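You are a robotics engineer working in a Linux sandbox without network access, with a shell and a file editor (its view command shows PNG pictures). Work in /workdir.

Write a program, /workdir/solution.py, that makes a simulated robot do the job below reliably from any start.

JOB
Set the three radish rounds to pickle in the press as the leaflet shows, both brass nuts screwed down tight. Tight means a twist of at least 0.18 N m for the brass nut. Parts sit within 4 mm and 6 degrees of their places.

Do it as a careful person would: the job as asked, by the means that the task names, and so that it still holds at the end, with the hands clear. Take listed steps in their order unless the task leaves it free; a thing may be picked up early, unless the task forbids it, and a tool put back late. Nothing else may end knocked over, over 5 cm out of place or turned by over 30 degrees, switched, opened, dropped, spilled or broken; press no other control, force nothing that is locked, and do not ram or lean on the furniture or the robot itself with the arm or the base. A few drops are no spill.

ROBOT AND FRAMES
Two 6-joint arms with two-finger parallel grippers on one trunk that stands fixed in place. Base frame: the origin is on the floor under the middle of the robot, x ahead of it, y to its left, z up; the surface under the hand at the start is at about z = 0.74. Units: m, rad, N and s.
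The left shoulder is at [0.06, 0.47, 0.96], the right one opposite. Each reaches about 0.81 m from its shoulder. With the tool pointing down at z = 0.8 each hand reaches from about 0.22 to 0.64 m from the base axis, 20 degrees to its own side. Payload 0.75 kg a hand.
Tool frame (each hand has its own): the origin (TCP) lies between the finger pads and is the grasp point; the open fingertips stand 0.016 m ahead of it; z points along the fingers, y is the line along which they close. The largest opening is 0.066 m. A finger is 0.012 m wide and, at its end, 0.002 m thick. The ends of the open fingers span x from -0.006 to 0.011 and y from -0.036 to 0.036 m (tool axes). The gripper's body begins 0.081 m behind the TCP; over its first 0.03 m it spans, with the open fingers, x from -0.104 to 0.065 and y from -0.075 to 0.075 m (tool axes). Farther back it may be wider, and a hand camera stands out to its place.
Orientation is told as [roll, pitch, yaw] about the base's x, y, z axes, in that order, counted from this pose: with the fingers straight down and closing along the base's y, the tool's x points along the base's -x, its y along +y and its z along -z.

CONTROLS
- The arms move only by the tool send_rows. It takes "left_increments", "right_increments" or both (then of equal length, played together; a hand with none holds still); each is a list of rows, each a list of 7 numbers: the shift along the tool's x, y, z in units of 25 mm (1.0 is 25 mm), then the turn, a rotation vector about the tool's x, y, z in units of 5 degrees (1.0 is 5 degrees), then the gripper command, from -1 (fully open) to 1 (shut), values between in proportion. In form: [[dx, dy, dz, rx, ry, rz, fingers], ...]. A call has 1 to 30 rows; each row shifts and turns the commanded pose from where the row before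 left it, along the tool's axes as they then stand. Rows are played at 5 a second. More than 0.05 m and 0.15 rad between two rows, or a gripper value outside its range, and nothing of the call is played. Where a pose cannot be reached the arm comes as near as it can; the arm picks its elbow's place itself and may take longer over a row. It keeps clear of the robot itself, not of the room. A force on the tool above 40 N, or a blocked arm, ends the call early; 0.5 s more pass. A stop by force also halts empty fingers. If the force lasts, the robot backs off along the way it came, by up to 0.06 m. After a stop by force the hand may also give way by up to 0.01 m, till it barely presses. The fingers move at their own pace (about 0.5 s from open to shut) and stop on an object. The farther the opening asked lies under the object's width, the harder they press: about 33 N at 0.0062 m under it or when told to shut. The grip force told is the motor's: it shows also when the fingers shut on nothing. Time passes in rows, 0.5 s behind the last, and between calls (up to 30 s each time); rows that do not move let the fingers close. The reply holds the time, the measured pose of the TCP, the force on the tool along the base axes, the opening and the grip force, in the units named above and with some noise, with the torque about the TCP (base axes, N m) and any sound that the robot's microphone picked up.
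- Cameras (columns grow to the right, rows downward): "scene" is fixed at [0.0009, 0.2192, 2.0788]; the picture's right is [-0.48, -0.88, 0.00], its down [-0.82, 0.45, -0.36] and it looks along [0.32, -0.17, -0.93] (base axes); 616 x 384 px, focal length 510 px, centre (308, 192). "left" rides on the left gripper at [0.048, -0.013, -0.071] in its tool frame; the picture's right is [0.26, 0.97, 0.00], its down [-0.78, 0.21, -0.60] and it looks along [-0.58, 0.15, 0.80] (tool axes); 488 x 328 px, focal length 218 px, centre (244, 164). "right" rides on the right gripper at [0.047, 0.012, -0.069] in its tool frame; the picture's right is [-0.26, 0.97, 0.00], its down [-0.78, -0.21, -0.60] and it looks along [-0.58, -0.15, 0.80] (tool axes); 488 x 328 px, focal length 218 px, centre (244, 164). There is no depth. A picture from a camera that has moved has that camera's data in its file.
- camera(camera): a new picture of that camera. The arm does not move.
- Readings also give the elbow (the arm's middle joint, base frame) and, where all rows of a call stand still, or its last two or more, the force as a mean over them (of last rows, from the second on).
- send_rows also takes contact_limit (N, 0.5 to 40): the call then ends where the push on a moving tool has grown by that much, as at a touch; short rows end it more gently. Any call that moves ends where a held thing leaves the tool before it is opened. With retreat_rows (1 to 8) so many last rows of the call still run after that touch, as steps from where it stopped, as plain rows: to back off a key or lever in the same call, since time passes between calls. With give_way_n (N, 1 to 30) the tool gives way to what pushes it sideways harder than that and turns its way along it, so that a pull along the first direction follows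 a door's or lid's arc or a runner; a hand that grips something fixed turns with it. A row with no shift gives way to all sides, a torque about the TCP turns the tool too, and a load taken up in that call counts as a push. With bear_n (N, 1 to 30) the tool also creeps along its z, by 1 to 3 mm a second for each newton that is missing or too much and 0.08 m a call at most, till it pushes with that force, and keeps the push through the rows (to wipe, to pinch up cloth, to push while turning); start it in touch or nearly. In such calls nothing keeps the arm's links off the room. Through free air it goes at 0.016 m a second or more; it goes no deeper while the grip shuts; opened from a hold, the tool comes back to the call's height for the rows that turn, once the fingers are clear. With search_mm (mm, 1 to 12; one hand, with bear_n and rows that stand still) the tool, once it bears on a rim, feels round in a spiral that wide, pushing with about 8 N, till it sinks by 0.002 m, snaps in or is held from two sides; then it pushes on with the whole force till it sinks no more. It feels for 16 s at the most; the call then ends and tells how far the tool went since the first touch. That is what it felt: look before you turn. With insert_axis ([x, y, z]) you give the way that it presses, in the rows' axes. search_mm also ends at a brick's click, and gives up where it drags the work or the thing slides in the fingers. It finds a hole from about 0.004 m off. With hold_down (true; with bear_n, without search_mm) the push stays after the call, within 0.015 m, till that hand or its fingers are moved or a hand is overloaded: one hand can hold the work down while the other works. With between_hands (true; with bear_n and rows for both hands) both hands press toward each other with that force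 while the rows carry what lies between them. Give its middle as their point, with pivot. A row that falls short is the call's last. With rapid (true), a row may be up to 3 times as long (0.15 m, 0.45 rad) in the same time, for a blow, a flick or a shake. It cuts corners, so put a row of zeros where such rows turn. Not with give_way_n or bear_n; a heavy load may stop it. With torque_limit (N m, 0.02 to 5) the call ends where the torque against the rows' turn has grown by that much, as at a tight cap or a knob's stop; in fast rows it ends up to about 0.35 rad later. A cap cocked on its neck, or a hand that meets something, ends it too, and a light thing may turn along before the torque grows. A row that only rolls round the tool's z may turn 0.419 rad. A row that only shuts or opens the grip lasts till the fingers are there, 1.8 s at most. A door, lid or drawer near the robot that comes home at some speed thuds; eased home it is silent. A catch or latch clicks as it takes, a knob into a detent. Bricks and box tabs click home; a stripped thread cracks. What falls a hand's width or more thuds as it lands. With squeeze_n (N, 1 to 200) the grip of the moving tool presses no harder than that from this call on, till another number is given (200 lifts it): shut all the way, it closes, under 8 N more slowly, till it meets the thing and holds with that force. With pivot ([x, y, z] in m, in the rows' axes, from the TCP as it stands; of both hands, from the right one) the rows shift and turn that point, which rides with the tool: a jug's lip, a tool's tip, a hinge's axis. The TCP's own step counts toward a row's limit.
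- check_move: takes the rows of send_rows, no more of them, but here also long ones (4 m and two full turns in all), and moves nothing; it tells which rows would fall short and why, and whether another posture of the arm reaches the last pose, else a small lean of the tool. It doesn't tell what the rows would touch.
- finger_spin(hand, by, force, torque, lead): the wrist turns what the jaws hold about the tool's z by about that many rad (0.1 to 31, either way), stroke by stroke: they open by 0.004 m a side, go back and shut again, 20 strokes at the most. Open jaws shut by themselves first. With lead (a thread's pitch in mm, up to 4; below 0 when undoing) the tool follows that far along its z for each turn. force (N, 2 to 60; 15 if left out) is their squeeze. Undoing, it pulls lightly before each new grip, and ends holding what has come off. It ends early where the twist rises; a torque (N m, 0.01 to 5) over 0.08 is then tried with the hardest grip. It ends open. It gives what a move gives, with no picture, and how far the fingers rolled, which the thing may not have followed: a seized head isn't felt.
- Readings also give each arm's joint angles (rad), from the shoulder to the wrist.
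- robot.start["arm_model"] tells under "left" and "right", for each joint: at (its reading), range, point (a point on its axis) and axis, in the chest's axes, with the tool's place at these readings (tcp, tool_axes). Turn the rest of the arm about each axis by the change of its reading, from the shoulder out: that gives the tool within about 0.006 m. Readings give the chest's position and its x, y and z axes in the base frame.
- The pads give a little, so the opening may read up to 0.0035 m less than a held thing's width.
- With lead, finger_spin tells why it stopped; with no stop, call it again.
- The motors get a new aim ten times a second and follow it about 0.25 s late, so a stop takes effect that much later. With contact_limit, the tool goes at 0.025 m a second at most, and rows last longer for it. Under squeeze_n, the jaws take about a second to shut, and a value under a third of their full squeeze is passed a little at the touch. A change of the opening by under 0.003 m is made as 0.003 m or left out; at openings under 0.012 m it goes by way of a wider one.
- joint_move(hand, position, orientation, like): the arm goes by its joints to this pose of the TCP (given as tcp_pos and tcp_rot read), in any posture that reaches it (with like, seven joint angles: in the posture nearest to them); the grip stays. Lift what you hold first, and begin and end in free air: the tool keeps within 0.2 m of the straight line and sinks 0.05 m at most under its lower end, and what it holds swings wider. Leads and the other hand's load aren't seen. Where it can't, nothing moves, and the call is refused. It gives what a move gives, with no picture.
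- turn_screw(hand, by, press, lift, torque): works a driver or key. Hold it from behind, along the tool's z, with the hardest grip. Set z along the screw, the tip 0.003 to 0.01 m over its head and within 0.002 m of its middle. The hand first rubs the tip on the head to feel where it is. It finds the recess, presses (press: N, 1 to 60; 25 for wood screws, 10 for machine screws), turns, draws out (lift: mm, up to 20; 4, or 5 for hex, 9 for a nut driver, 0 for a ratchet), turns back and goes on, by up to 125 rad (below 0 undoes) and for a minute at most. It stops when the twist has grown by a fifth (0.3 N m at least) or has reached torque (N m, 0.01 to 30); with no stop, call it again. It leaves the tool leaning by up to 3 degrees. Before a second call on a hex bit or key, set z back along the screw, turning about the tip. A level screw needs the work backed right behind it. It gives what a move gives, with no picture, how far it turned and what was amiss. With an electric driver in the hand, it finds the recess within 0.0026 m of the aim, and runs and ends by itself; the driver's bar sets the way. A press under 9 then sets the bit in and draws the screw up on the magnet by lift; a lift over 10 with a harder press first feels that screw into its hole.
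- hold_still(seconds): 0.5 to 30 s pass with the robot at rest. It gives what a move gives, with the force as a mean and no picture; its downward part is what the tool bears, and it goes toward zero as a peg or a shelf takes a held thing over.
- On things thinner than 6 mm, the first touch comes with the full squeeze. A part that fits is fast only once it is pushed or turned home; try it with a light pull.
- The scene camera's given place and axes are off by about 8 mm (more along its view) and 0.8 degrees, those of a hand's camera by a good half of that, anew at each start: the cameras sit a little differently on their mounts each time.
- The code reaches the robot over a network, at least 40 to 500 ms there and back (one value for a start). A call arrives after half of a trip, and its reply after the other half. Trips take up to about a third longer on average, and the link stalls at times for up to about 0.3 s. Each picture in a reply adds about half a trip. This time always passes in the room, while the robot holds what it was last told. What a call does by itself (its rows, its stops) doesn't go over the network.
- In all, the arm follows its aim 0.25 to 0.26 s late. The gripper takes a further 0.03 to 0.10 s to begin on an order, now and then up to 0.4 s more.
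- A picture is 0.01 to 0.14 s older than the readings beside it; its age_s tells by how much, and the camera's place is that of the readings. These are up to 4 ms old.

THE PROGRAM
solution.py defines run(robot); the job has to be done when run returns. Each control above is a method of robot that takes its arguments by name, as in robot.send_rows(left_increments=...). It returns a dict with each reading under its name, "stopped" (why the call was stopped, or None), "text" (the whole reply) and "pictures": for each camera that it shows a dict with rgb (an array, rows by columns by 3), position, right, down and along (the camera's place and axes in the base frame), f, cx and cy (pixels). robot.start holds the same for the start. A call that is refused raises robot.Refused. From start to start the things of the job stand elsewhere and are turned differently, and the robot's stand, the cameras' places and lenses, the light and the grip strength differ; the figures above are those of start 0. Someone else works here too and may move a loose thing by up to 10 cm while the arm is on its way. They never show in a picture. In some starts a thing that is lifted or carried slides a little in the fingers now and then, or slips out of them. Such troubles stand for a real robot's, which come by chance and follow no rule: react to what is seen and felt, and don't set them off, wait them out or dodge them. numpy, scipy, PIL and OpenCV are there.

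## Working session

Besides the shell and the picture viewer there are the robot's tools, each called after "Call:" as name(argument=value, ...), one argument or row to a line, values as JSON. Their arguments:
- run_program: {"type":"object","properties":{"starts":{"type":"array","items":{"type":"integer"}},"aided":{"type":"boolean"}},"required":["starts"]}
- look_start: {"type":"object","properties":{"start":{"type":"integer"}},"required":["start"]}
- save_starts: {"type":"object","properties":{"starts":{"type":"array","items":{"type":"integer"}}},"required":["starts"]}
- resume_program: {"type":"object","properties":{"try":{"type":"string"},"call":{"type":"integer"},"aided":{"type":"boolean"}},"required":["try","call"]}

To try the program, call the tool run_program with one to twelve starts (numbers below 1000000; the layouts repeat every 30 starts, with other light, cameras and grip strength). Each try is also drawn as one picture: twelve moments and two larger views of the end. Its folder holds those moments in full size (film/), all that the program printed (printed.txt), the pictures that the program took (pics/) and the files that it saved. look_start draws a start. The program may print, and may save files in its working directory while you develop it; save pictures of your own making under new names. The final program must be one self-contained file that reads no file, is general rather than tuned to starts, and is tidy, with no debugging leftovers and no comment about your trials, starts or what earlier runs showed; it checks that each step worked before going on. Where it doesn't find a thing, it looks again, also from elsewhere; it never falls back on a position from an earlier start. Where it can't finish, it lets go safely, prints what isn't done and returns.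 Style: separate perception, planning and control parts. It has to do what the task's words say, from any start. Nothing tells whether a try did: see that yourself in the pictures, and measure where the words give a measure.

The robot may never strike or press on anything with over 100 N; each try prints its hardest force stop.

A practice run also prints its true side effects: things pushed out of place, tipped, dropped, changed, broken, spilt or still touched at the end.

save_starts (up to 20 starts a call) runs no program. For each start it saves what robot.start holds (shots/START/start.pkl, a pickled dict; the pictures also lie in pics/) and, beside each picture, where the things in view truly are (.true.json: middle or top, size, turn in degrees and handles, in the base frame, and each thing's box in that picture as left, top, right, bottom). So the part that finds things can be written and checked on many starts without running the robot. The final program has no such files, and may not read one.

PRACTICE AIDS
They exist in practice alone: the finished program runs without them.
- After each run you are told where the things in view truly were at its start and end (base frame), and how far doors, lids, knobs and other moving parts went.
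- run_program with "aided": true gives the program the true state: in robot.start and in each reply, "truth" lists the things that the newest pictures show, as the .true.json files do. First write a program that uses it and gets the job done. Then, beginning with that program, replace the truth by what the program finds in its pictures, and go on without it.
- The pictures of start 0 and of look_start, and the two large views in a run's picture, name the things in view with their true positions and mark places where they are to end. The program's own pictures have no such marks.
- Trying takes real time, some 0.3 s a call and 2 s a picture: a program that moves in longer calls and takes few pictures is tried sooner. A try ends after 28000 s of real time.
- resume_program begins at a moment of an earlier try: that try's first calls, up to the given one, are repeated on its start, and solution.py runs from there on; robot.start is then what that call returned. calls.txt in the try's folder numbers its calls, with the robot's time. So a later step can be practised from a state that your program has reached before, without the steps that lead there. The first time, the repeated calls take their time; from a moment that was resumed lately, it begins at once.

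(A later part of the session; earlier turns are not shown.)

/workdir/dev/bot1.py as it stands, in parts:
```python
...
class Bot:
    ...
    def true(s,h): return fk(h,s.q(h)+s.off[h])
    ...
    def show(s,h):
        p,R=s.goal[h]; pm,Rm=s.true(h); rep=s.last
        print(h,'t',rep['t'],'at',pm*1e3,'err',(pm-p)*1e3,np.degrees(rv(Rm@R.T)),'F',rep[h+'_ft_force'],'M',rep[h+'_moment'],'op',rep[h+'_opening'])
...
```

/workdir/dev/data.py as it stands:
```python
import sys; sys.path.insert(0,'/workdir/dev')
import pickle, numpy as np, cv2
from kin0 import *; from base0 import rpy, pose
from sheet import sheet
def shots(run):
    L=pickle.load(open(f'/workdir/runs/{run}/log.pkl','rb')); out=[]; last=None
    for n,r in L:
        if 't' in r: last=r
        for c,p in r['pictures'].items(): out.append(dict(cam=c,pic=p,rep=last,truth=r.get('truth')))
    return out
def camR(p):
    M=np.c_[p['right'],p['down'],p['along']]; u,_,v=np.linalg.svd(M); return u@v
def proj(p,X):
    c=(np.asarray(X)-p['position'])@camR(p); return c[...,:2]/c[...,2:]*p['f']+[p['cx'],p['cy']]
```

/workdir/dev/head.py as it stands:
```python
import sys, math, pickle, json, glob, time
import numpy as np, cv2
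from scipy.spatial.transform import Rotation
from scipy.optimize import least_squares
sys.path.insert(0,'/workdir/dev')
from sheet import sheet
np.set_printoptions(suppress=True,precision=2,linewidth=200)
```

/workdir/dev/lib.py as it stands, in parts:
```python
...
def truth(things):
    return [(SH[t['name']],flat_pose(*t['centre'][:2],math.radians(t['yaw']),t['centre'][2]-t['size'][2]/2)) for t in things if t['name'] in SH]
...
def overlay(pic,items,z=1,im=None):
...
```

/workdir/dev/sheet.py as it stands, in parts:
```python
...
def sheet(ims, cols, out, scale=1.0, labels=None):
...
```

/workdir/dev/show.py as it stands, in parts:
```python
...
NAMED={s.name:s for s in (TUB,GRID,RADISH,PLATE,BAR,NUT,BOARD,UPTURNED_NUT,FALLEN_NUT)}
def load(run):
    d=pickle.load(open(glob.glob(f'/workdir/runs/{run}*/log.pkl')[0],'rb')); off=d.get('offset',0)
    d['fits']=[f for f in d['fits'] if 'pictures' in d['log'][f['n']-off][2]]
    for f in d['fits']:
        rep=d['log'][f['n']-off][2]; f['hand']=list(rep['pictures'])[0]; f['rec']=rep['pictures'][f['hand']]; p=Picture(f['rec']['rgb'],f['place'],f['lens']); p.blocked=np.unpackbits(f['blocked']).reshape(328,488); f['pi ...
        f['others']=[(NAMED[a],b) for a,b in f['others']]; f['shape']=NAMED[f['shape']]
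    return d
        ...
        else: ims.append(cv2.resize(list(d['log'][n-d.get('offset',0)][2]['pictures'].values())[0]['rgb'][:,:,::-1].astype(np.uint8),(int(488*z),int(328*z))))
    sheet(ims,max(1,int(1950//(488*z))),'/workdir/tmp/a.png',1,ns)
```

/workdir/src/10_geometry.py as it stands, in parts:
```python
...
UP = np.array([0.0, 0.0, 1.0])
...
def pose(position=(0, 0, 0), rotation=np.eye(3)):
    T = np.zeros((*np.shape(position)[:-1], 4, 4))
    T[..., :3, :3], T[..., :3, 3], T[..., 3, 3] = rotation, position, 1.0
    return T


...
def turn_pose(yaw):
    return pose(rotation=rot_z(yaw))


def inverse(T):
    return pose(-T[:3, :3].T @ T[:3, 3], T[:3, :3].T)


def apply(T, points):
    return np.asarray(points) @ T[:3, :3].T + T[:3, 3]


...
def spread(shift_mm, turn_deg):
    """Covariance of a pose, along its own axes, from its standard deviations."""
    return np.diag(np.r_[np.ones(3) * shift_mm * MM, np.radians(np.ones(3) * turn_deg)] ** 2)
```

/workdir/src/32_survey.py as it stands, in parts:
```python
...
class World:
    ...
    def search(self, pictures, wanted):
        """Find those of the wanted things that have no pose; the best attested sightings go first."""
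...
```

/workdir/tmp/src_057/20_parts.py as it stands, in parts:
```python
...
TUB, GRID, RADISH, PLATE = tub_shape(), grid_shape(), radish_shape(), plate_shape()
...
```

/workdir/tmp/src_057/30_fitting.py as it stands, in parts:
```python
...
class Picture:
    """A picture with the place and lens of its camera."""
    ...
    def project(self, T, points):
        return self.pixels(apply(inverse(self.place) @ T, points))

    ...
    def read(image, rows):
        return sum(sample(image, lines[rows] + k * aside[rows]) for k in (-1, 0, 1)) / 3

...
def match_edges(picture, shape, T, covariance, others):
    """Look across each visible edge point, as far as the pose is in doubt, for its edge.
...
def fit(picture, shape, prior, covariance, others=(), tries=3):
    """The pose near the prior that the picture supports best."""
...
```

View /workdir/runs/058_start104/film.png

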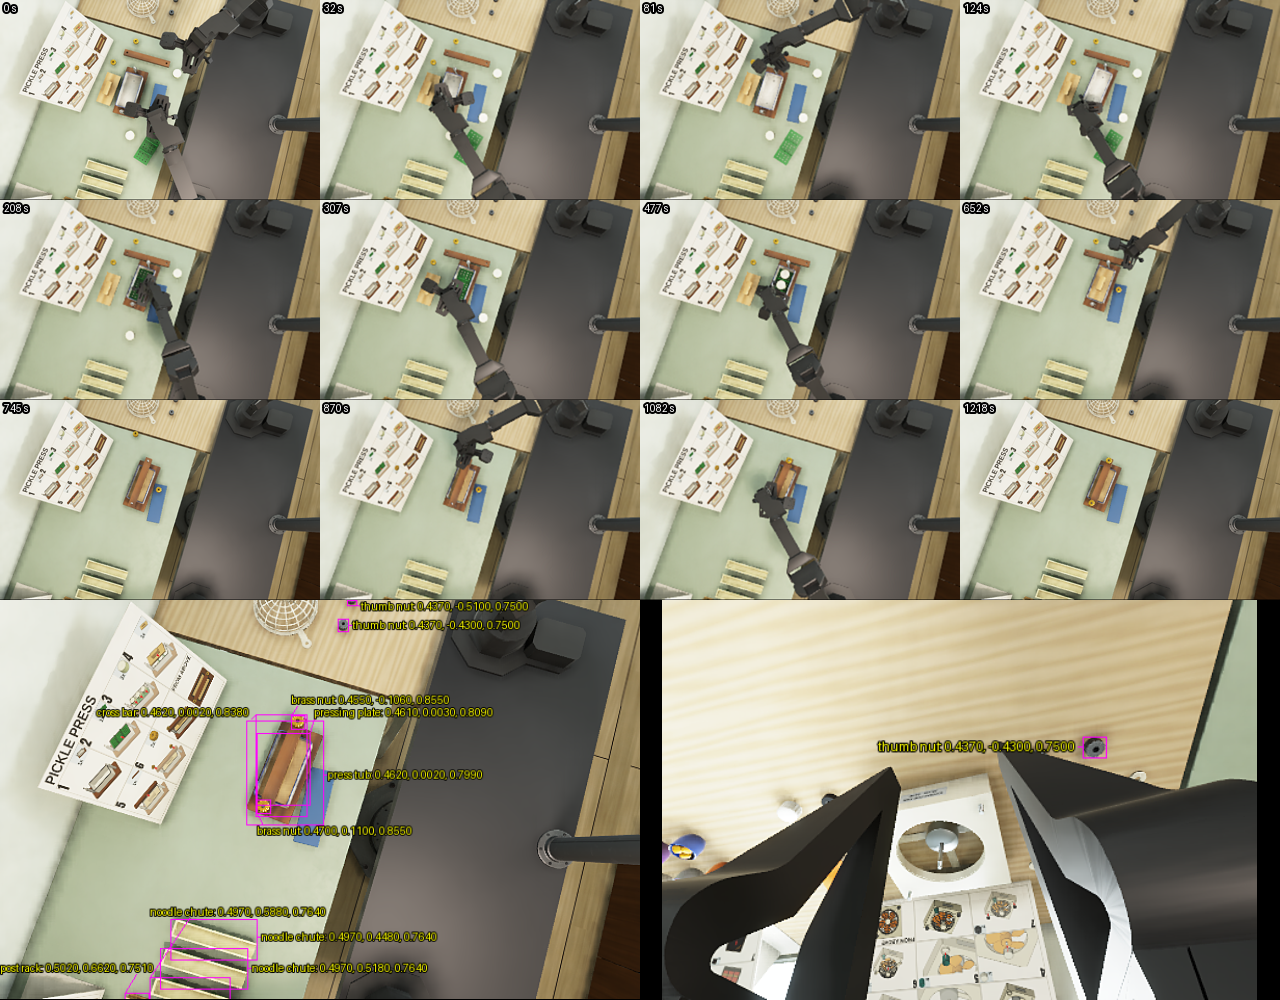

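```bash
cd /workdir; cat > dev/r1.py <<'E'
exec(open('/workdir/dev/lib.py').read())
allr=[]
for f in sorted(glob.glob('runs/05[0-7]*/log.pkl')+glob.glob('runs/059*/log.pkl')):
    d=pickle.load(open(f,'rb')); last={}; grid=None
    for n,(name,kw,rep) in enumerate(d['log']):
        tr=rep.get('truth') if isinstance(rep,dict) else None
        if not tr or not rep.get('pictures'): continue
        things=tr['things'] if isinstance(tr,dict) and 'things' in tr else tr
        if isinstance(things,dict): things=[t for v in things.values() for t in (v['things'] if isinstance(v,dict) else v)]
        ts=truth(things); tub=[T for s,T in ts if s is TUB]
        if not tub: continue
        tub=tub[0] if tub[0][1,0]>0 else tub[0]@turn_pose(math.pi)
        for s,T in ts:
            p=(inverse(tub)@T)[:3,3]*1e3
            if s is RADISH and abs(p[0])<80 and abs(p[1])<30 and p[2]<30: k=round(p[0]/56); last[k]=(p[0]-56*k,p[1],n)
            if s is GRID and abs(p[2]-22)<3: grid=p[:2]
    if len(last)==3:
        print(f[5:17],' '.join(f'({x:+.1f},{y:+.1f})@{n}' for k,(x,y,n) in sorted(last.items())),'grid',grid.round(1),'max %.1f'%max(math.hypot(x,y) for x,y,n in last.values()))
        allr+=[math.hypot(x,y) for x,y,n in last.values()]
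print(np.percentile(allr,[50,90,97,100]),len(allr))
E
python dev/r1.py
```

```text
050_start22/ (-0.0,+0.0)@149 (-1.0,-1.0)@42 (-1.9,-1.1)@42 grid [-1. -1.] max 2.2
051_start22/ (+2.0,-0.9)@739 (-1.9,-2.1)@739 (-1.9,-2.1)@739 grid [-1. -0.] max 2.8
051_start24/ (+1.0,-1.0)@508 (+1.0,-2.0)@508 (-0.0,-2.0)@508 grid [-0. -2.] max 2.2
051_start25/ (-0.9,-4.0)@654 (-0.9,-2.1)@654 (-1.9,-0.2)@654 grid [-1.9 -2.1] max 4.1
051_start26/ (+1.0,+1.0)@545 (-1.0,-1.0)@545 (-1.0,-1.0)@545 grid [-1.1 -2. ] max 1.4
052_start33/ (+2.0,-1.0)@701 (-1.9,-4.0)@634 (-0.0,+1.0)@634 grid [-1. -2.] max 4.5
052_start41/ (+0.0,+1.0)@569 (+2.0,+0.0)@569 (-1.0,-1.0)@569 grid [-1. -2.] max 2.0
052_start58/ (-0.0,-1.9)@560 (-0.9,-1.1)@560 (+1.2,-1.0)@560 grid [ 0.1 -2. ] max 1.9
053_start30/ (-0.0,+0.0)@597 (+0.0,+0.0)@597 (+1.0,-0.0)@597 grid [-1. -2.] max 1.0
053_start57/ (+0.9,+0.2)@522 (+0.1,-2.0)@522 (-0.8,-1.2)@522 grid [ 0.1 -2. ] max 2.0
053_start60/ (+1.0,-0.9)@498 (+0.0,+0.0)@498 (+2.1,+0.0)@498 grid [-2.  -0.1] max 2.1
053_start65/ (-1.0,-0.0)@383 (+0.0,+0.0)@383 (-1.0,-1.9)@383 grid [-1. -1.] max 2.2
054_start38/ (+1.0,-0.0)@576 (-1.0,+0.0)@576 (+0.0,+0.0)@576 grid [-1.1 -2. ] max 1.0
054_start49/ (-1.0,+0.0)@615 (+0.0,-1.0)@615 (+0.0,-1.0)@615 grid [-1. -2.] max 1.0
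054_start53/ (+0.0,-1.0)@465 (-1.0,-0.0)@465 (+0.0,-0.0)@465 grid [0. 0.] max 1.0
054_start61/ (+1.0,+0.0)@292 (+0.0,-1.0)@292 (-1.0,-2.0)@292 grid [-1.9 -2.1] max 2.3
054_start65/ (+1.0,-0.1)@587 (-1.0,-1.0)@587 (-0.0,-2.0)@587 grid [-1. -1.] max 2.0
055_start32/ (-0.0,-1.0)@429 (+0.0,-2.0)@429 (-1.0,-1.0)@429 grid [-1.  0.] max 2.0
055_start36/ (+2.0,+0.0)@551 (+1.0,+0.0)@551 (-1.0,-1.0)@551 grid [-1. -2.] max 2.0
055_start44/ (+1.0,-0.9)@560 (+2.1,-1.9)@560 (+1.1,-0.0)@560 grid [ 2.1 -1.9] max 2.8
055_start47/ (+1.0,-1.0)@667 (-1.0,-1.0)@667 (-0.0,-1.0)@667 grid [-2. -2.] max 1.4
055_start66/ (+2.0,-1.0)@553 (+1.0,-1.0)@553 (+0.0,+0.0)@553 grid [-0. -2.] max 2.2
055_start69/ (-1.0,-1.0)@342 (+0.0,-1.0)@342 (+0.0,-1.0)@342 grid [0. 0.] max 1.4
056_start32/ (-0.0,-1.0)@427 (-1.0,-1.0)@427 (-0.0,+1.0)@427 grid [-1. -2.] max 1.4
056_start62/ (+1.0,-2.0)@532 (+0.0,-2.0)@532 (-3.0,-1.1)@532 grid [-2. -2.] max 3.2
056_start63/ (-2.0,-1.0)@536 (-3.0,-1.1)@536 (-1.9,-1.1)@536 grid [-1. -1.] max 3.2
056_start64/ (+1.0,-0.9)@483 (-2.9,-1.2)@483 (-2.9,-0.2)@483 grid [-2.  -0.1] max 3.2
056_start67/ (-0.0,+0.0)@507 (-1.0,-1.0)@507 (+0.0,-2.0)@507 grid [1. 1.] max 2.0
056_start68/ (-0.0,-1.0)@568 (-1.0,+0.0)@568 (-0.0,-1.0)@568 grid [-1. -1.] max 1.0
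057_start32/ (-0.0,-1.0)@0 (-1.0,-1.0)@0 (-1.0,+1.0)@311 grid [-2. -2.] max 1.4
[1.41 2.31 3.16 4.47] 90
```

```bash
cd /workdir; cat > dev/r2.py <<'E'
exec(open('/workdir/dev/lib.py').read())
def series(f):
    d=pickle.load(open(f,'rb')); out={-1:[],0:[],1:[]}; off=d.get('offset',0)
    for n,(name,kw,rep) in enumerate(d['log']):
        tr=rep.get('truth') if isinstance(rep,dict) else None
        if not tr or not rep.get('pictures'): continue
        things=tr['things'] if isinstance(tr,dict) and 'things' in tr else tr
        if isinstance(things,dict): things=[t for v in things.values() for t in (v['things'] if isinstance(v,dict) else v)]
        ts=truth(things); tub=[T for s,T in ts if s is TUB]
        if not tub: continue
        tub=tub[0] if tub[0][1,0]>0 else tub[0]@turn_pose(math.pi)
        for s,T in ts:
            p=(inverse(tub)@T)[:3,3]*1e3
            if s is RADISH and abs(p[0])<80 and abs(p[1])<30 and p[2]<30: k=round(p[0]/56); out[k].append((n+off,round(p[0]-56*k,1),round(p[1],1)))
    return out
def measured(run):
    res={}
    for f in sorted(glob.glob(run+'/cp*.pkl'),key=lambda f:int(f.split('cp')[-1][:-4])):
        for p,s in pickle.load(open(f,'rb'))['things'][5:8]:
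            if s is not None: k=round(s[0,3]/.056); res[k]=(s[0,3]*1e3-56*k,s[1,3]*1e3)
    return res
if __name__=='__main__':
  E=[]
  for run in sorted(glob.glob('runs/05[1-6]*')+glob.glob('runs/059*')):
    s=series(run+'/log.pkl'); m=measured(run)
    for k in m:
        if not s[k]: continue
        ch=[v for i,v in enumerate(s[k]) if i==0 or np.hypot(v[1]-s[k][i-1][1],v[2]-s[k][i-1][2])>.5]
        a=np.array(s[k])[:,1:]; E.append((k,*m[k],*a[min(1,len(a)-1)],*a[-1]))
        if np.hypot(*a[-1])>2.7: print(run[5:],k,'meas',np.round(m[k],1),[tuple(map(float,c)) for c in ch])
  E=np.array(E)
  for k in (-1,0,1):
    e=E[E[:,0]==k]; print(k,'meas',e[:,1:3].mean(0),e[:,1:3].std(0),'first-meas',(e[:,3:5]-e[:,1:3]).mean(0),(e[:,3:5]-e[:,1:3]).std(0),'last-first',(e[:,5:]-e[:,3:5]).mean(0),(e[:,5:]-e[:,3:5]).std(0))
E
python dev/r2.py
```

```text
051_start22 0 meas [ 0.1 -0.2] [(156.0, -3.0, -1.1), (199.0, -2.0, -1.0), (262.0, -2.0, -2.0)]
051_start22 1 meas [-2.  -1.4] [(262.0, -2.0, -2.1)]
051_start25 -1 meas [ 0.6 -1.7] [(309.0, 2.9, -0.7), (331.0, -0.9, -3.0), (370.0, -1.9, -3.0), (555.0, -1.9, -4.0), (621.0, -0.9, -4.0)]
052_start33 0 meas [-0.3 -2.2] [(200.0, 1.0, -1.0), (222.0, -2.9, -4.1), (600.0, -1.9, -4.0)]
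055_start44 0 meas [ 2.9 -0.1] [(148.0, 2.0, -0.9), (419.0, 2.1, -1.9)]
056_start62 1 meas [-2.1 -0.5] [(233.0, -2.0, -1.0), (503.0, -3.0, -1.1)]
056_start63 0 meas [-1.9  0.1] [(172.0, -2.0, -0.0), (284.0, -3.0, -0.1), (366.0, -2.0, -0.0), (437.0, -2.0, -1.0), (503.0, -3.0, -1.1)]
056_start64 0 meas [-0.6  0.9] [(153.0, -3.0, -0.1), (310.0, -3.0, -1.1)]
056_start64 1 meas [-2.1 -0.3] [(241.0, -1.9, -1.1), (450.0, -2.9, -0.2)]
-1 meas [ 1.21 -0.47] [0.84 0.73] first-meas [-0.47  0.03] [0.63 0.61] last-first [-0.3  -0.23] [0.88 0.93]
0 meas [-0.44 -0.12] [1.27 0.89] first-meas [-0.02 -0.43] [1.17 0.88] last-first [ 0.02 -0.47] [0.92 0.72]
1 meas [-0.38 -0.82] [1.04 0.72] first-meas [0.14 0.1 ] [0.42 0.59] last-first [-0.23 -0.09] [0.62 0.64]
```

```bash
cd /workdir; awk -F'[[ ]' '$2>=185 && $2<=262' runs/052_start33/dev.txt | cut -c1-150; echo; awk -F'[[ ]' '$2>=300 && $2<=335' runs/051_start25/dev.txt | cut -c1-150
```

```text
[186 352s]    descend r 3 [0.8 1.7 1.7]   0.8/0 0.4/-0 0.8/0
[187 352s]    fit radis 1.01/55 [-0. -0. -0.] [ 0.  0. -0.] err [ 3.2 -0.2 -2.6] yaw 0.0 tilt 0.8/0
[187 352s]    settle r 0 [0.8 0.  1.7]  
[192 359s]    descend r 5 [2.2 9.9 1.5] [-0.1  0.1 -0.1]  0.4/-2 2.3/0 0.1/2 1.9/5
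[194 361s]    settle r 2 [ 0.6 -1.1  2. ]  
[195 362s]    fingers 51 -> 50.8 0.1
[200 368s]    fit tub 0.98/135 [ 0.4 -0.8  0. ] [ 0.4 -0.5  0. ] err [ 5.3 -0.5 -0.3] yaw 1.0 tilt 0.6/0
[200 368s]    fit radis 0.99/46 [ 3.2 -0.5  0.1] [-0.  0. -0.] err [ 4.7  1.8 -0.4] yaw 0.0 tilt 0.6/0
[200 368s]   SEAT est [ 3.2 -0.5  0.1] true [(array([ 1. , -1. , 27.5]), 0)]
[200 368s] CENTRE left 20 a radish round in bay 2 [ 3.2 -0.5 27.1]
[206 385s]    fit tub 0.95/125 [ 1.   1.8 -0.1] [ 0.1  0.3 -0.5] err [ 3.3  1.4 -0.4] yaw 0.5 tilt 0.3/0
[206 385s]    fit radis 0.93/61 [1.7 1.9 2.2] [-0.1  0.1  0. ] err [0.9 5.1 1.8] yaw 0.0 tilt 0.5/0
[208 389s]    fingers 0 -> 0.0 26.3
[214 397s]    descend l 6 [ 4.6 12.4 -1.6] [0.1 0.1 0. ]  0.4/1 0.3/1 0.7/1 0.8/3 4.7/11
[222 406s]    fit tub 0.96/125 [ 0.  -0.2  0.1] [ 0.   0.4 -0. ] err [ 3.4  1.4 -0.3] yaw 0.5 tilt 0.4/0
[222 406s]    fit radis 0.97/65 [-1.7 -0.5  0.2] [-0.  0.  0.] err [ 1.6  3.9 -0.2] yaw 0.0 tilt 0.1/0
[222 406s]   SEAT est [-0.3 -2.2  0.2] true [(array([-2.9, -4.1, 27.5]), 0)]
[222 406s] CARRY radish round left lean 0 merit 3.4 [474.4 149.9] -> [345.  50.]
[225 425s]    fit radis 0.85/60 [-4.9 -1.5  0.5] [ 0.1 -0.1  0.5] err [1.9 1.  0. ] yaw 0.0 tilt 0.1/0
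[226 427s]    settle l 0 [2.3 1.6 2. ]  
[227 427s]    fit radis 0.89/63 [ 1.5  0.2 -2.3] [ 0.1 -0.1 -0. ] err [ 1.7  2.5 -2.3] yaw 0.0 tilt 0.2/0
[228 428s]    fingers 62 -> 62.1 0.1
[229 429s]    settle l 1 [0.7 0.1 2. ]  
[232 433s]    descend l 3 [ 1.7 -2.3  1. ]   0.8/0 0.4/1 1.7/1
[233 435s]    fingers 0 -> 45.1 9.8
[236 438s]    fit radis 0.70/37 [ 1.1  0.  -0.6] [-0.  0. -0.] err [ 0.7  3.2 -2.6] yaw 0.0 tilt 0.8/1
[236 438s]    fit radis 0.71/36 [-1.5 -0.2  1.8] [ 0.1 -0.2  0. ] err [ 0.9  0.5 -0.2] yaw 0.0 tilt 1.1/1
[239 447s]    fit radis 0.98/51 [-0.6 -0.1 -1.7] [-0.  0.  0.] err [ 2.4  0.6 -3.2] yaw 0.0 tilt 0.2/0
[244 453s]    descend l 4 [ 0.6 14.2 -0.7] [ 0.   0.1 -0. ]  1.0/-0 1.1/1 0.6/8
[245 454s]    fingers 60 -> 59.6 0.0
[249 459s]    fit radis 0.85/61 [-2.5 -1.1  0.7] [ 0.  -0.1  0.5] err [0.8 1.5 0.2] yaw 0.0 tilt 0.1/0
[249 459s] CARRY radish round right lean -8 merit 4.1 [341.8  49.5] -> a radish round in bay 1
[254 475s]    fit radis 0.97/69 [-2.8  2.3 -0.8] [-0.  -0.  -0.9] err [ 4.4  0.9 -1.3] yaw 0.0 tilt 0.0/0
[255 477s]    settle r 0 [ 0.8 -0.1  3.4]  
[256 477s]    fit radis 0.88/62 [ 0.1 -0.1  0.2] [-0.  0. -0.] err [ 4.2  0.9 -1.2] yaw 0.0 tilt 0.1/0
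[257 478s]    fingers 62 -> 62.1 0.1
[257 478s]    settle r 0 [1.9 0.  0.3]  
[259 481s]    descend r 2 [ 1.  -1.6 -0.3]   1.3/0 1.0/1
[260 483s]    fingers 0 -> 44.4 9.3

[303 522s]    descend r 4 [ 1.   9.1 -1.2] [-0.1  0.1  0. ]  0.7/0 1.2/1 1.0/4
[303 522s]    settle r 0 [ 1.  -0.8 -1.2]  
[304 523s]    fingers 51 -> 50.4 0.0
[309 529s]    fit tub 0.97/119 [0.5 0.2 0.5] [0.1 0.2 0.3] err [-4.3  2.5  0.1] yaw 0.9 tilt 0.3/0
[309 529s]    fit radis 1.03/71 [ 3.2 -1.3  0.1] [0. 0. 0.] err [-2.9  2.7  0.4] yaw 0.0 tilt 0.3/0
[309 529s]   SEAT est [ 3.2 -1.3  0.1] true [(array([ 0.1, -1. , 27.5]), 0), (array([-53.1,  -0.7,  27.5]), 0)]
[309 529s] CENTRE left 20 a radish round in bay 1 [-52.8  -1.3  27.1]
[313 543s]    fit tub 0.99/142 [-0.9 -0.6 -0.2] [-0.3  0.5  0.3] err [-4.1  1.9 -0.6] yaw 1.1 tilt 0.6/0
[313 543s]    fit radis 1.02/67 [1.6 2.1 1. ] [ 0.   0.1 -0. ] err [-4.4  3.7  0.9] yaw 0.0 tilt 0.6/0
[315 548s]    fingers 0 -> 0.0 23.5
[321 555s]    descend l 6 [ 2.5 13.   3.4] [0.1 0.1 0. ]  1.6/0 2.0/0 0.5/0 1.0/1 2.5/8
[331 568s]    fit tub 1.01/139 [ 0.1 -0.5  0. ] [-0.5  0.9 -0.2] err [-3.8  2.4 -0.3] yaw 0.9 tilt 1.0/0
[331 568s]    fit radis 1.02/68 [-0.4  0.4  0.2] [-0.  0. -0.] err [-3.9  3.5  0. ] yaw 0.0 tilt 0.5/0
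[331 568s]   SEAT est [ 0.6 -1.7 -0.3] true [(array([-0.9, -1.1, 27.5]), 0), (array([-56.9,  -3. ,  27.5]), 0)]
[331 568s] CARRY radish round left lean -8 merit 4.1 [372.1 293. ] -> a radish round in bay 3
[333 574s]    fit radis 0.94/67 [-1.7  1.   0. ] [ 0.  -0.1  0.7] err [-9.8 -0.3 -0.5] yaw 0.0 tilt 0.1/0
[334 576s]    settle l 0 [1.9 2.  3. ]  
[335 576s]    fit radis 0.99/71 [-0.1  0.1 -0.2] [0. 0. 0.] err [-9.9 -0.1 -0.7] yaw 0.0 tilt 0.1/0
```

```bash
cd /workdir; grep -n "fits" dev/rec.py | cut -c1-330; sed -n 112,233p src/30_fitting.py
```

```text
6:    def __init__(s,robot): s._r=robot; s.start=robot.start; s.Refused=robot.Refused; s.log=[('start',{},robot.start)]; s.out=open('dev.txt','w'); s.truth=robot.start.get('truth'); s.t=0; s.n=0; s.fits=[]
13:    def save(s,**extra): pickle.dump(dict(log=s.log,fits=s.fits,**extra),open('log.pkl','wb'))
23:            robot.fits.append(dict(n=robot.n,place=picture.place,lens=picture.lens,blocked=np.packbits(picture.blocked),shape=shape.name,prior=prior,cov=cov,pose=s.pose,others=[(a.name,b) for a,b in others],truth=robot.truth))

def smoothed(profiles, sigma):
    return cv2.GaussianBlur(profiles, (int(sigma * 6) | 1, 1), sigma, borderType=cv2.BORDER_REPLICATE)


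def edge_profiles(picture, shape, index, pixels, normals, steps):
    """Along a line across each edge point: its cue's strength, plain contrast, and the colours."""
    lines = pixels[:, None] + steps[:, None] * normals[:, None]
    aside = (normals[:, ::-1] * [-1.2, 1.2])[:, None]

    def read(image, rows):
        return sum(sample(image, lines[rows] + k * aside[rows]) for k in (-1, 0, 1)) / 3

    def fall(values):
        return -5 * np.gradient(smoothed(values, 1.6), axis=1)

    ridges, strength = shape.kind[index, None] == RIDGE, np.zeros(lines.shape[:2], np.float32)
    for cue in np.unique(shape.cue[index]):
        rows = shape.cue[index] == cue
        values = read(picture.cue(CUE_NAMES[cue]), rows)
        strength[rows] = np.where(ridges[rows], 2 * (smoothed(values, 2.5) - smoothed(values, 7)), fall(values))
    colours = read(picture.rgb, slice(None))
    contrast = np.linalg.norm(fall(np.log(colours + 20)), axis=2)
    clear = cv2.dilate(sample(picture.blocked, lines), np.ones((1, 5), np.uint8)) == 0
    return strength * clear, contrast * clear, colours


def peak_merits(strength, least, offsets):
    """Peaks of the profiles, the strong and the near ones first; offsets are in standard deviations."""
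    peaks = (strength >= np.roll(strength, 1, 1)) & (strength >= np.roll(strength, -1, 1))
    peaks &= (strength > least) & (np.abs(offsets) <= 2.5)
    return peaks * np.sqrt(np.abs(strength)) * np.exp(-0.25 * offsets ** 2)


def match_edges(picture, shape, T, covariance, others):
    """Look across each visible edge point, as far as the pose is in doubt, for its edge.

    Where glare or shade hides the thing's colour, any sharp edge will do, but is worth less.
    """
    index, creases = visible_edges(picture, shape, T, others)
    if not len(index):
        return Matches(index, np.zeros((0, 2)), np.zeros((0, 2)), np.zeros(0), creases, 0)
    pixels, normals = edge_frames(picture, shape, T, index)
    J = edge_jacobian(picture, T, shape.point[index], normals)
    doubt = np.clip(np.sqrt(((J @ covariance) * J).sum(1)), 1.0, 12.0)[:, None]
    half = int(5 * doubt.max()) + 10
    steps = np.arange(-half, half + 1) * 0.5
    strength, contrast, colours = edge_profiles(picture, shape, index, pixels, normals, steps)
    merit = peak_merits(strength, 0.07, steps / doubt)
    typical = merit.any(1) & ~creases
    contrast *= creases[:, None] | (strength > -0.07) & (shape.kind[index, None] != RIDGE)
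    merit = np.where(typical[:, None], merit, peak_merits(contrast, 0.18, steps / doubt))
    rows = np.flatnonzero(merit.any(1))
    around = (rows[:, None], merit[rows].argmax(1)[:, None] + np.arange(-4, 5))
    # A step lies where the colour changes fastest, a ridge where the cue is strongest.
    colours, strength = colours[around], strength[around]
    jump = colours[:, -2:].mean(1) - colours[:, :2].mean(1)
    change = np.gradient((colours * jump[:, None]).sum(2), axis=1)
    weights = np.where(shape.kind[index[rows], None] == RIDGE, strength, change)
    weights = np.maximum(weights - 0.3 * weights.max(1, keepdims=True), 1e-6)
    offsets = (weights * steps[around[1]]).sum(1) / weights.sum(1)
    found = pixels[rows] + offsets[:, None] * normals[rows]
    tried = np.where(shape.cue[index] == CUE_NAMES.index("mirror"), 0.5, 1.0)[~creases].sum()
    return Matches(index[rows], found, normals[rows], np.where(typical[rows], 1.0, 0.6), creases[rows], tried)


def misfit(picture, shape, T, matches):
    gaps = picture.project(T, shape.point[matches.index]) - matches.pixel
    return (gaps * matches.normal).sum(1)


def refine(picture, shape, T, prior, covariance, others, doubt):
    """Pull T onto the edges, with a search that narrows from doubt down to a pixel."""
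    stiffness = np.linalg.inv(covariance)
    for share in (1.0, 0.6, 0.35, 0.2, 0.1, 0.03, 0.0):
        matches = match_edges(picture, shape, T, doubt * share ** 2, others)
        points = shape.point[matches.index]
        for _ in range(3):
            J = edge_jacobian(picture, T, points, matches.normal)
            gaps = misfit(picture, shape, T, matches)
            scale = 0.6 + 0.7 * share * np.sqrt(((J @ doubt) * J).sum(1)).clip(0, 12)
            weights = matches.worth ** 2 / (scale ** 2 + gaps ** 2)
            information = J.T @ (J * weights[:, None])
            pull = J.T @ (weights * gaps) + stiffness @ difference(prior, T)
            T = nudged(T, -np.linalg.solve(information + stiffness, pull))
    worth = matches.worth * (np.abs(misfit(picture, shape, T, matches)) < 1.3)
    return Sighting(T, worth[~matches.crease].sum() / max(matches.tried, 1), worth.sum(), matches)


def likely_poses(picture, shape, prior, covariance, others, keep):
    """Among many poses drawn round the prior, those under which most edges show."""
    index = telling_edges(picture, shape, prior, others)
    if len(index) < 8:
        return []
    index = index[::1 + len(index) // 90]
    _, normals = edge_frames(picture, shape, prior, index)
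    steps = np.random.default_rng(0).multivariate_normal(np.zeros(6), covariance, 4000) * 1.2
    turns = Rotation.from_rotvec(steps[:, 3:]).as_matrix()
    pixels = picture.project(prior, shape.point[index] @ turns.transpose(0, 2, 1) + steps[:, None, :3])
    scores = np.zeros(pixels.shape[:2])
    for cue, kind in set(zip(shape.cue[index], shape.kind[index] == RIDGE)):
        columns = (shape.cue[index] == cue) & ((shape.kind[index] == RIDGE) == kind)
        image = cv2.GaussianBlur(picture.cue(CUE_NAMES[cue]), (0, 0), 2.5)
        at, across = pixels[:, columns], 4 * normals[columns]
        inner, outer = sample(image, at - across), sample(image, at + across)
        rise = 4 * (sample(image, at) - (inner + outer) / 2) if kind else inner - outer
        scores[:, columns] = np.clip(rise, -0.1, 0.2)
    totals = (scores * (sample(picture.blocked, pixels) == 0)).sum(1)
    chosen = []
    for k in np.argsort(-totals)[:200]:
        if len(chosen) < keep and all(np.abs(pixels[k] - pixels[j]).mean() > 4 for j in chosen):
            chosen.append(k)
    return [nudged(prior, steps[k]) for k in chosen]


def ranged(picture, shape, T, prior, covariance):
    """A lobed outline tells its distance only to 6 mm, so the prior has a say along the line of sight."""
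    sight = np.r_[unit(apply(inverse(T), picture.place[:3, 3]) - shape.corners.mean(0)), 0, 0, 0]
    weights = np.linalg.solve(covariance, sight)
    return nudged(T, sight * (weights @ difference(T, prior)) / (weights @ sight + 0.006 ** -2))
```

```bash
cd /workdir; cat > dev/r3.py <<'E'
exec(open('/workdir/dev/show.py').read().split("if __name__")[0])
def things_of(rep):
    tr=rep['truth']; things=tr['things'] if isinstance(tr,dict) and 'things' in tr else tr
    if isinstance(things,dict): things=[t for v in things.values() for t in (v['things'] if isinstance(v,dict) else v)]
    return truth(things)
out=[]
for run in sorted(glob.glob('runs/05[1-6]*')+glob.glob('runs/04[6-9]*')):
    run=run[5:]
    try: d=load(run)
    except Exception as e: print(run,e); continue
    off=d.get('offset',0); by={}
    for f in d['fits']: by.setdefault(f['n'],[]).append(f)
    for n,fs in by.items():
        if len(fs)==2 and fs[0]['shape'] is TUB and fs[1]['shape'] is RADISH:
            rep=d['log'][n-off][2]; ts=things_of(rep); tub=[T for s,T in ts if s is TUB]
            if not tub: continue
            tub=tub[0] if tub[0][1,0]>0 else tub[0]@turn_pose(math.pi)
            est=(inverse(fs[0]['pose'])@fs[1]['pose'])[:3,3]; c=[(inverse(tub)@T)[:3,3] for s,T in ts if s is RADISH]
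            c=[p for p in c if np.linalg.norm(p-est)<.012]
            if c: out.append(dict(run=run,n=n,hand=fs[0]['hand'],true=c[0],est=est,fits=[{k:(v.name if k=='shape' else [(s.name,T) for s,T in v] if k=='others' else v) for k,v in f.items() if k not in('pic',)} for f in fs],truths=[(s.name,T) for s,T in ts]))
pickle.dump(out,open('tmp/insp.pkl','wb')); print(len(out))
for o in out:
    e=(o['est']-o['true'])*1e3; eye=apply(inverse(o['fits'][0]['pose']),o['fits'][0]['place'][:3,3])-o['est']-.022*UP
    if np.hypot(*e[:2])>1.5: print(o['run'],o['n'],o['hand'],round(o['true'][0]/.056),'err',e.round(1),'eye',(eye*1e3).round())
E
python dev/r3.py
```

```text
047_start19 list index out of range
048_start19 list index out of range
83
046_start18 153 right 0 err [-3.8  0.5 -0.3] eye [-132.   40.  137.]
046_start19 198 left 0 err [ 1.6  0.8 -0.4] eye [ 64.  56. 137.]
046_start20 172 right 0 err [-0.1  1.9 -0.3] eye [-41.  80. 163.]
049_start20 186 left 0 err [ 0.1  1.5 -0.6] eye [ 41.  89. 156.]
051_start22 156 left 0 err [ 3.1  0.9 -0.3] eye [124.  40. 137.]
051_start25 313 left -1 err [1.9 1.6 0.6] eye [101.  82. 153.]
051_start25 331 left -1 err [ 1.5  1.3 -0.8] eye [ 99.  85. 134.]
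052_start33 200 right 0 err [ 2.1  0.4 -0.4] eye [ 63.  19. 165.]
052_start33 206 left 0 err [3.8 2.4 1.8] eye [ 81.  56. 124.]
052_start33 222 left 0 err [ 2.6  1.8 -0.3] eye [ 84.  62. 125.]
052_start33 291 right -1 err [ 1.4  0.7 -0.3] eye [ 33. -13. 187.]
052_start41 188 right 0 err [-3.8  0.6 -0.3] eye [-125.   44.  132.]
052_start57 182 right 0 err [-3.2  1.2 -0.4] eye [-130.   44.  135.]
052_start57 187 left 0 err [1.  2.1 0.5] eye [ 37.  84. 156.]
053_start57 179 right 0 err [-1.   2.2 -0.2] eye [-62.  59. 140.]
054_start61 154 right 0 err [-0.6  1.7 -0.4] eye [-39.  76. 157.]
```

```bash
cd /workdir; cat > dev/r4.py <<'E'
exec(open('/workdir/dev/show.py').read().split("if __name__")[0])
O=pickle.load(open('tmp/insp.pkl','rb'))
def pic_of(f):
    p=Picture(f['rec']['rgb'],f['place'],f['lens']); p.blocked=np.unpackbits(f['blocked']).reshape(328,488); return p
def oth(f): return [(NAMED[a],b) for a,b in f['others']]
def eye_of(o): return (apply(inverse(o['fits'][0]['pose']),o['fits'][0]['place'][:3,3])-o['est']-.022*UP)*1e3
def report(E):
    Y=np.array([eye_of(o) for o in O]); S=Y[:,:2]/Y[:,2:]
    print('rms',np.sqrt((E[:,:2]**2).mean(0)),'mean',E.mean(0),'max',np.sort(np.hypot(*E[:,:2].T))[-6:])
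    for k in (0,1):
        c=np.linalg.lstsq(np.c_[S[:,k],np.ones(len(S))],E[:,k],rcond=None)[0]; print(' slope,const',c,'rest',(E[:,k]-c[0]*S[:,k]-c[1]).std())
    sl=np.hypot(*S.T)
    print(' by slant',[(a,int(((sl>=a)&(sl<b)).sum()),float(np.sqrt((E[(sl>=a)&(sl<b),:2]**2).sum(1).mean()).round(2))) for a,b in ((0,.25),(.25,.45),(.45,.7),(.7,9))])
if __name__=='__main__':
    E=np.array([(o['est']-o['true'])*1e3 for o in O]); report(E); ims=[]; names=[]
    for i in np.argsort(-np.hypot(*E[:,:2].T))[[0,1,2,4,5,80]]:
        o=O[i]; p=pic_of(o['fits'][0]); im=overlay(p,[(NAMED[f['shape']],f['pose'],match_edges(p,NAMED[f['shape']],f['pose'],spread(.1,.1),oth(f))) for f in o['fits']],3)
        c=(p.project(o['fits'][1]['pose'],np.array([[0,0,.02]]))[0]*3).astype(int); im=cv2.copyMakeBorder(im,400,400,400,400,0); ims.append(im[c[1]+400-240:c[1]+400+240,c[0]+400-320:c[0]+400+320]); names.append(f"{o['run']} {o['n']} {E[i].round(1)}")
    sheet(ims,3,'/workdir/tmp/a.png',1,names)
E
python dev/r4.py
```

```text
rms [1.12 0.82] mean [ 0.13  0.23 -0.33] max [3.16 3.2  3.38 3.79 3.81 4.47]
 slope,const [3.17 0.08] rest 0.4929024740756205
 slope,const [2.74 0.06] rest 0.48891956090424
 by slant [(0, 61, 0.76), (0.25, 3, 1.28), (0.45, 11, 1.64), (0.7, 8, 3.37)]
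```

View /workdir/tmp/a.png

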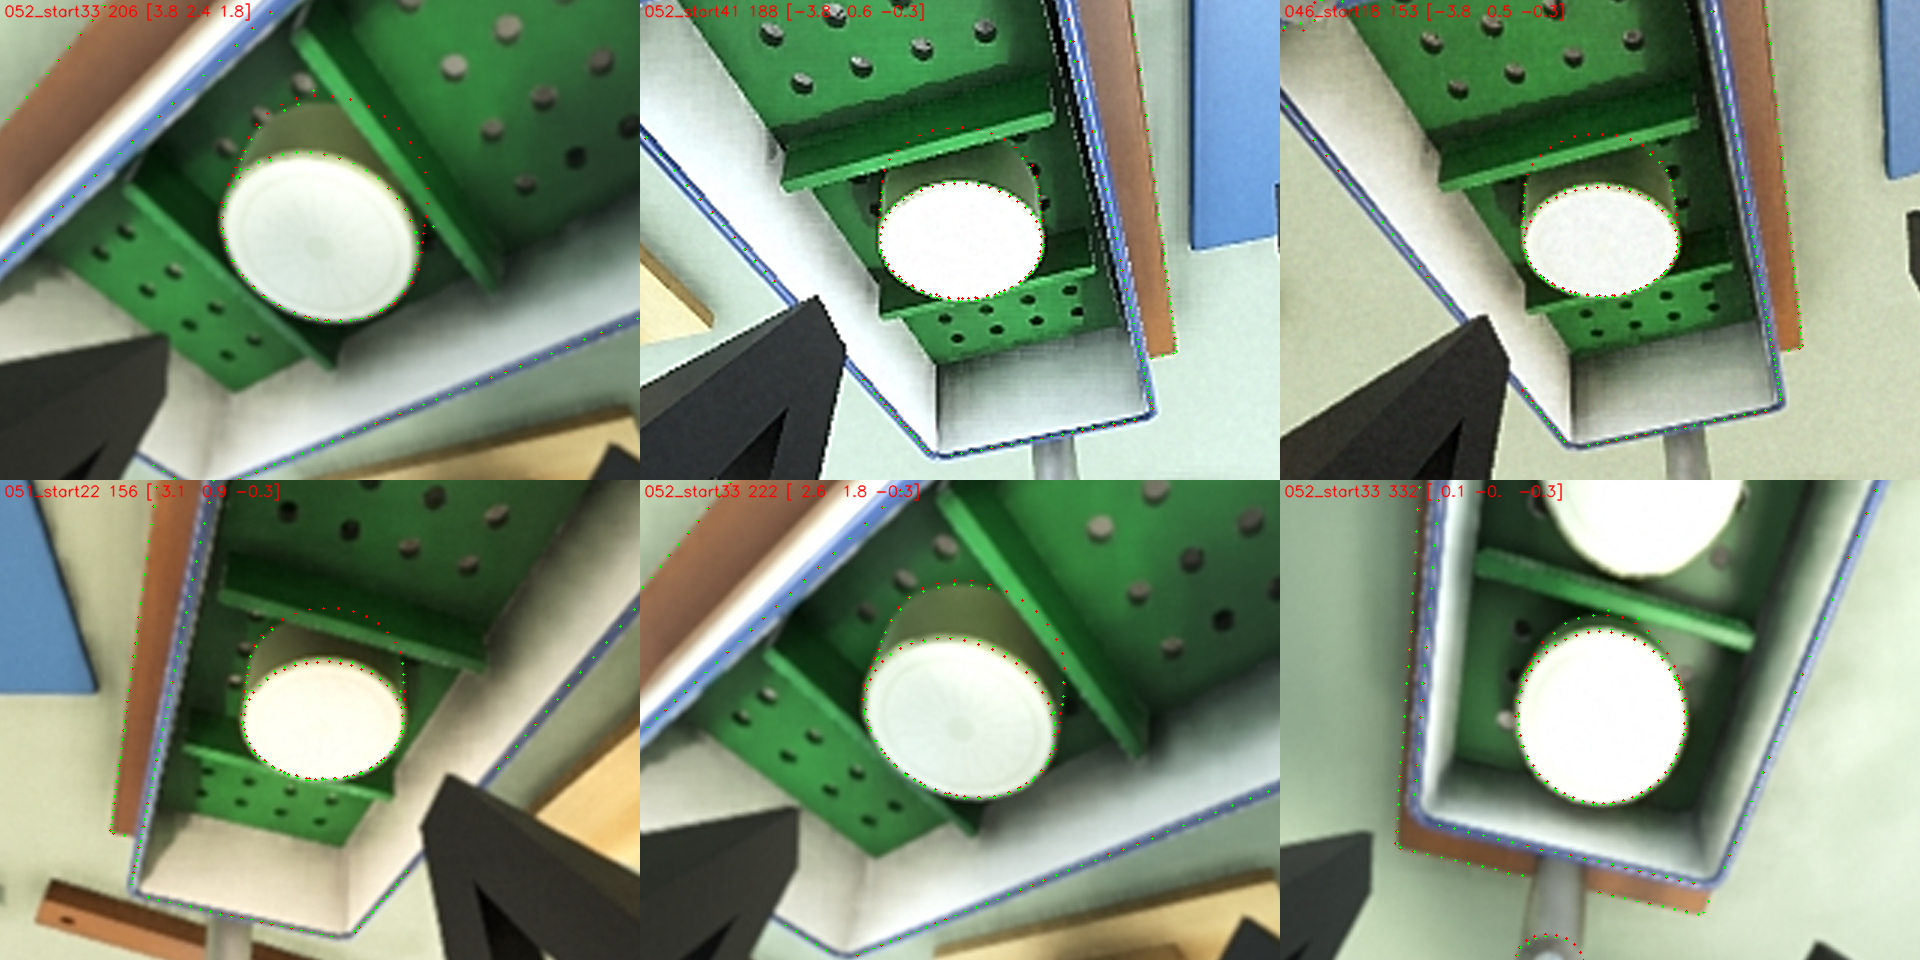

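```bash
cd /workdir; cat > dev/r5.py <<'E'
exec(open('/workdir/dev/r4.py').read().split("if __name__=='__main__':\n    E=")[0])
G=[];R=[];Z=[];GR=[]
for o in O:
    f,g=o['fits']; p=pic_of(f); ts=[(NAMED[a],T) for a,T in o['truths']]
    tub=[T for s,T in ts if s is TUB][0]; tub=tub if tub[1,0]>0 else tub@turn_pose(math.pi)
    gr=[T for s,T in ts if s is GRID]; loc=inverse(tub)@gr[0]; loc[2,3]=.022
    s=fit(p,GRID,f['pose']@loc,spread(np.array([2,2,.2]),np.array([.05,.05,1])),[(TUB,f['pose']),(RADISH,g['pose'])]+[x for x in oth(g) if x[0] is RADISH])
    G.append(((inverse(f['pose'])@s.pose)[:3,3]-loc[:3,3])*1e3)
    t=o['true'].copy(); t[2]=.027
    s=fit(p,RADISH,f['pose']@pose(t),spread(np.array([.4,.4,5]),.05),oth(g)); Z.append(((inverse(f['pose'])@s.pose)[:3,3]-t)*1e3)
print('grid'); report(np.array(G)); Z=np.array(Z); Y=np.array([eye_of(o) for o in O]); sl=np.hypot(*Y[:,:2].T)/Y[:,2]
print('radish z, xy pinned: steep',Z[sl<.25].mean(0),Z[sl<.25].std(0),'slant',Z[sl>.45].mean(0),Z[sl>.45].std(0))
E
python dev/r5.py; python - <<'E'
import json
for t in json.load(open('/workdir/shots/0/pics/000_scene.true.json'))['things'][:5]: print(t)
E
```

```text
grid
rms [0.75 0.71] mean [ 0.09  0.35 -0.14] max [2.1  2.21 2.26 2.34 2.68 3.05]
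 slope,const [1.75 0.06] rest 0.5004573785257695
 slope,const [2.   0.23] rest 0.41916997201948936
 by slant [(0, 61, 0.63), (0.25, 3, 1.2), (0.45, 11, 1.32), (0.7, 8, 2.25)]
radish z, xy pinned: steep [ 0.1  -0.24  2.04] [0.75 0.44 0.85] slant [ 0.04  0.58 -1.  ] [0.52 0.44 0.59]
{'name': 'radish round', 'centre': [0.368, -0.152, 0.754], 'size': [0.046, 0.046, 0.022], 'yaw': -136.0, 'tilt': 8, 'foot_top_z': [0.738, 0.77], 'box': [349, 188, 367, 206]}
{'name': 'radish round', 'centre': [0.664, -0.078, 0.751], 'size': [0.046, 0.046, 0.022], 'yaw': -64.0, 'tilt': 0, 'foot_top_z': [0.74, 0.762], 'box': [279, 116, 294, 133]}
{'name': 'radish round', 'centre': [0.314, 0.171, 0.751], 'size': [0.046, 0.046, 0.022], 'yaw': -64.0, 'tilt': 0, 'foot_top_z': [0.74, 0.762], 'box': [253, 258, 271, 276]}
{'name': 'press tub', 'centre': [0.498, -0.011, 0.799], 'size': [0.25, 0.116, 0.119], 'yaw': -92.0, 'tilt': 0, 'foot_top_z': [0.74, 0.859], 'box': [257, 146, 341, 205]}
{'name': 'drain grid', 'centre': [0.463, 0.268, 0.751], 'size': [0.166, 0.078, 0.023], 'yaw': 3.0, 'tilt': 0, 'foot_top_z': [0.74, 0.763], 'box': [180, 204, 222, 265]}
```

```bash
cd /workdir; grep -h "END" runs/04[0-9]*/dev.txt runs/05*/dev.txt | sed 's/array(//g' | python -c "
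import sys,re,numpy as np
P=[];G=[]
for l in sys.stdin:
    for k,L in (('pla',P),('gri',G)):
        m=re.search(k+r\"', \[\(\[([^\]]*)\]\), (-?\d+)\",l)
        if m: L.append([float(x) for x in m.group(1).split(',')]+[float(m.group(2))])
for L in (P,G):
    L=np.array(L); L=L[L[:,2]>15]; print(len(L),L.mean(0).round(2),L.std(0).round(2),np.sort(np.hypot(L[:,0],L[:,1]))[-8:].round(1))
"; grep -n "inspect(" src/*.py
```

```text
40 [-0.38 -0.51 49.    0.  ] [1.34 1.   0.   0.  ] [2.3 2.3 2.3 3.  3.  3.1 3.2 3.6]
35 [-0.73 -1.29 22.5   0.  ] [1.07 0.87 0.   0.  ] [2.3 2.8 2.8 2.8 2.8 2.8 2.8 2.8]
src/60_bench.py:151:    def inspect(self, arm, thing, near, doubt):
src/62_fitting_in.py:69:    bench.inspect(arm, thing, raised(plan.press, 0.045), spread(5, 0.2))
src/62_fitting_in.py:77:        bench.inspect(arm, thing, arm.tool, spread(np.array([4, 4, 0.2]), 0.05))
src/62_fitting_in.py:91:        bench.inspect(arm, thing, arm.tool, spread(np.array([2, 2, 0.2]), 0.05))
```

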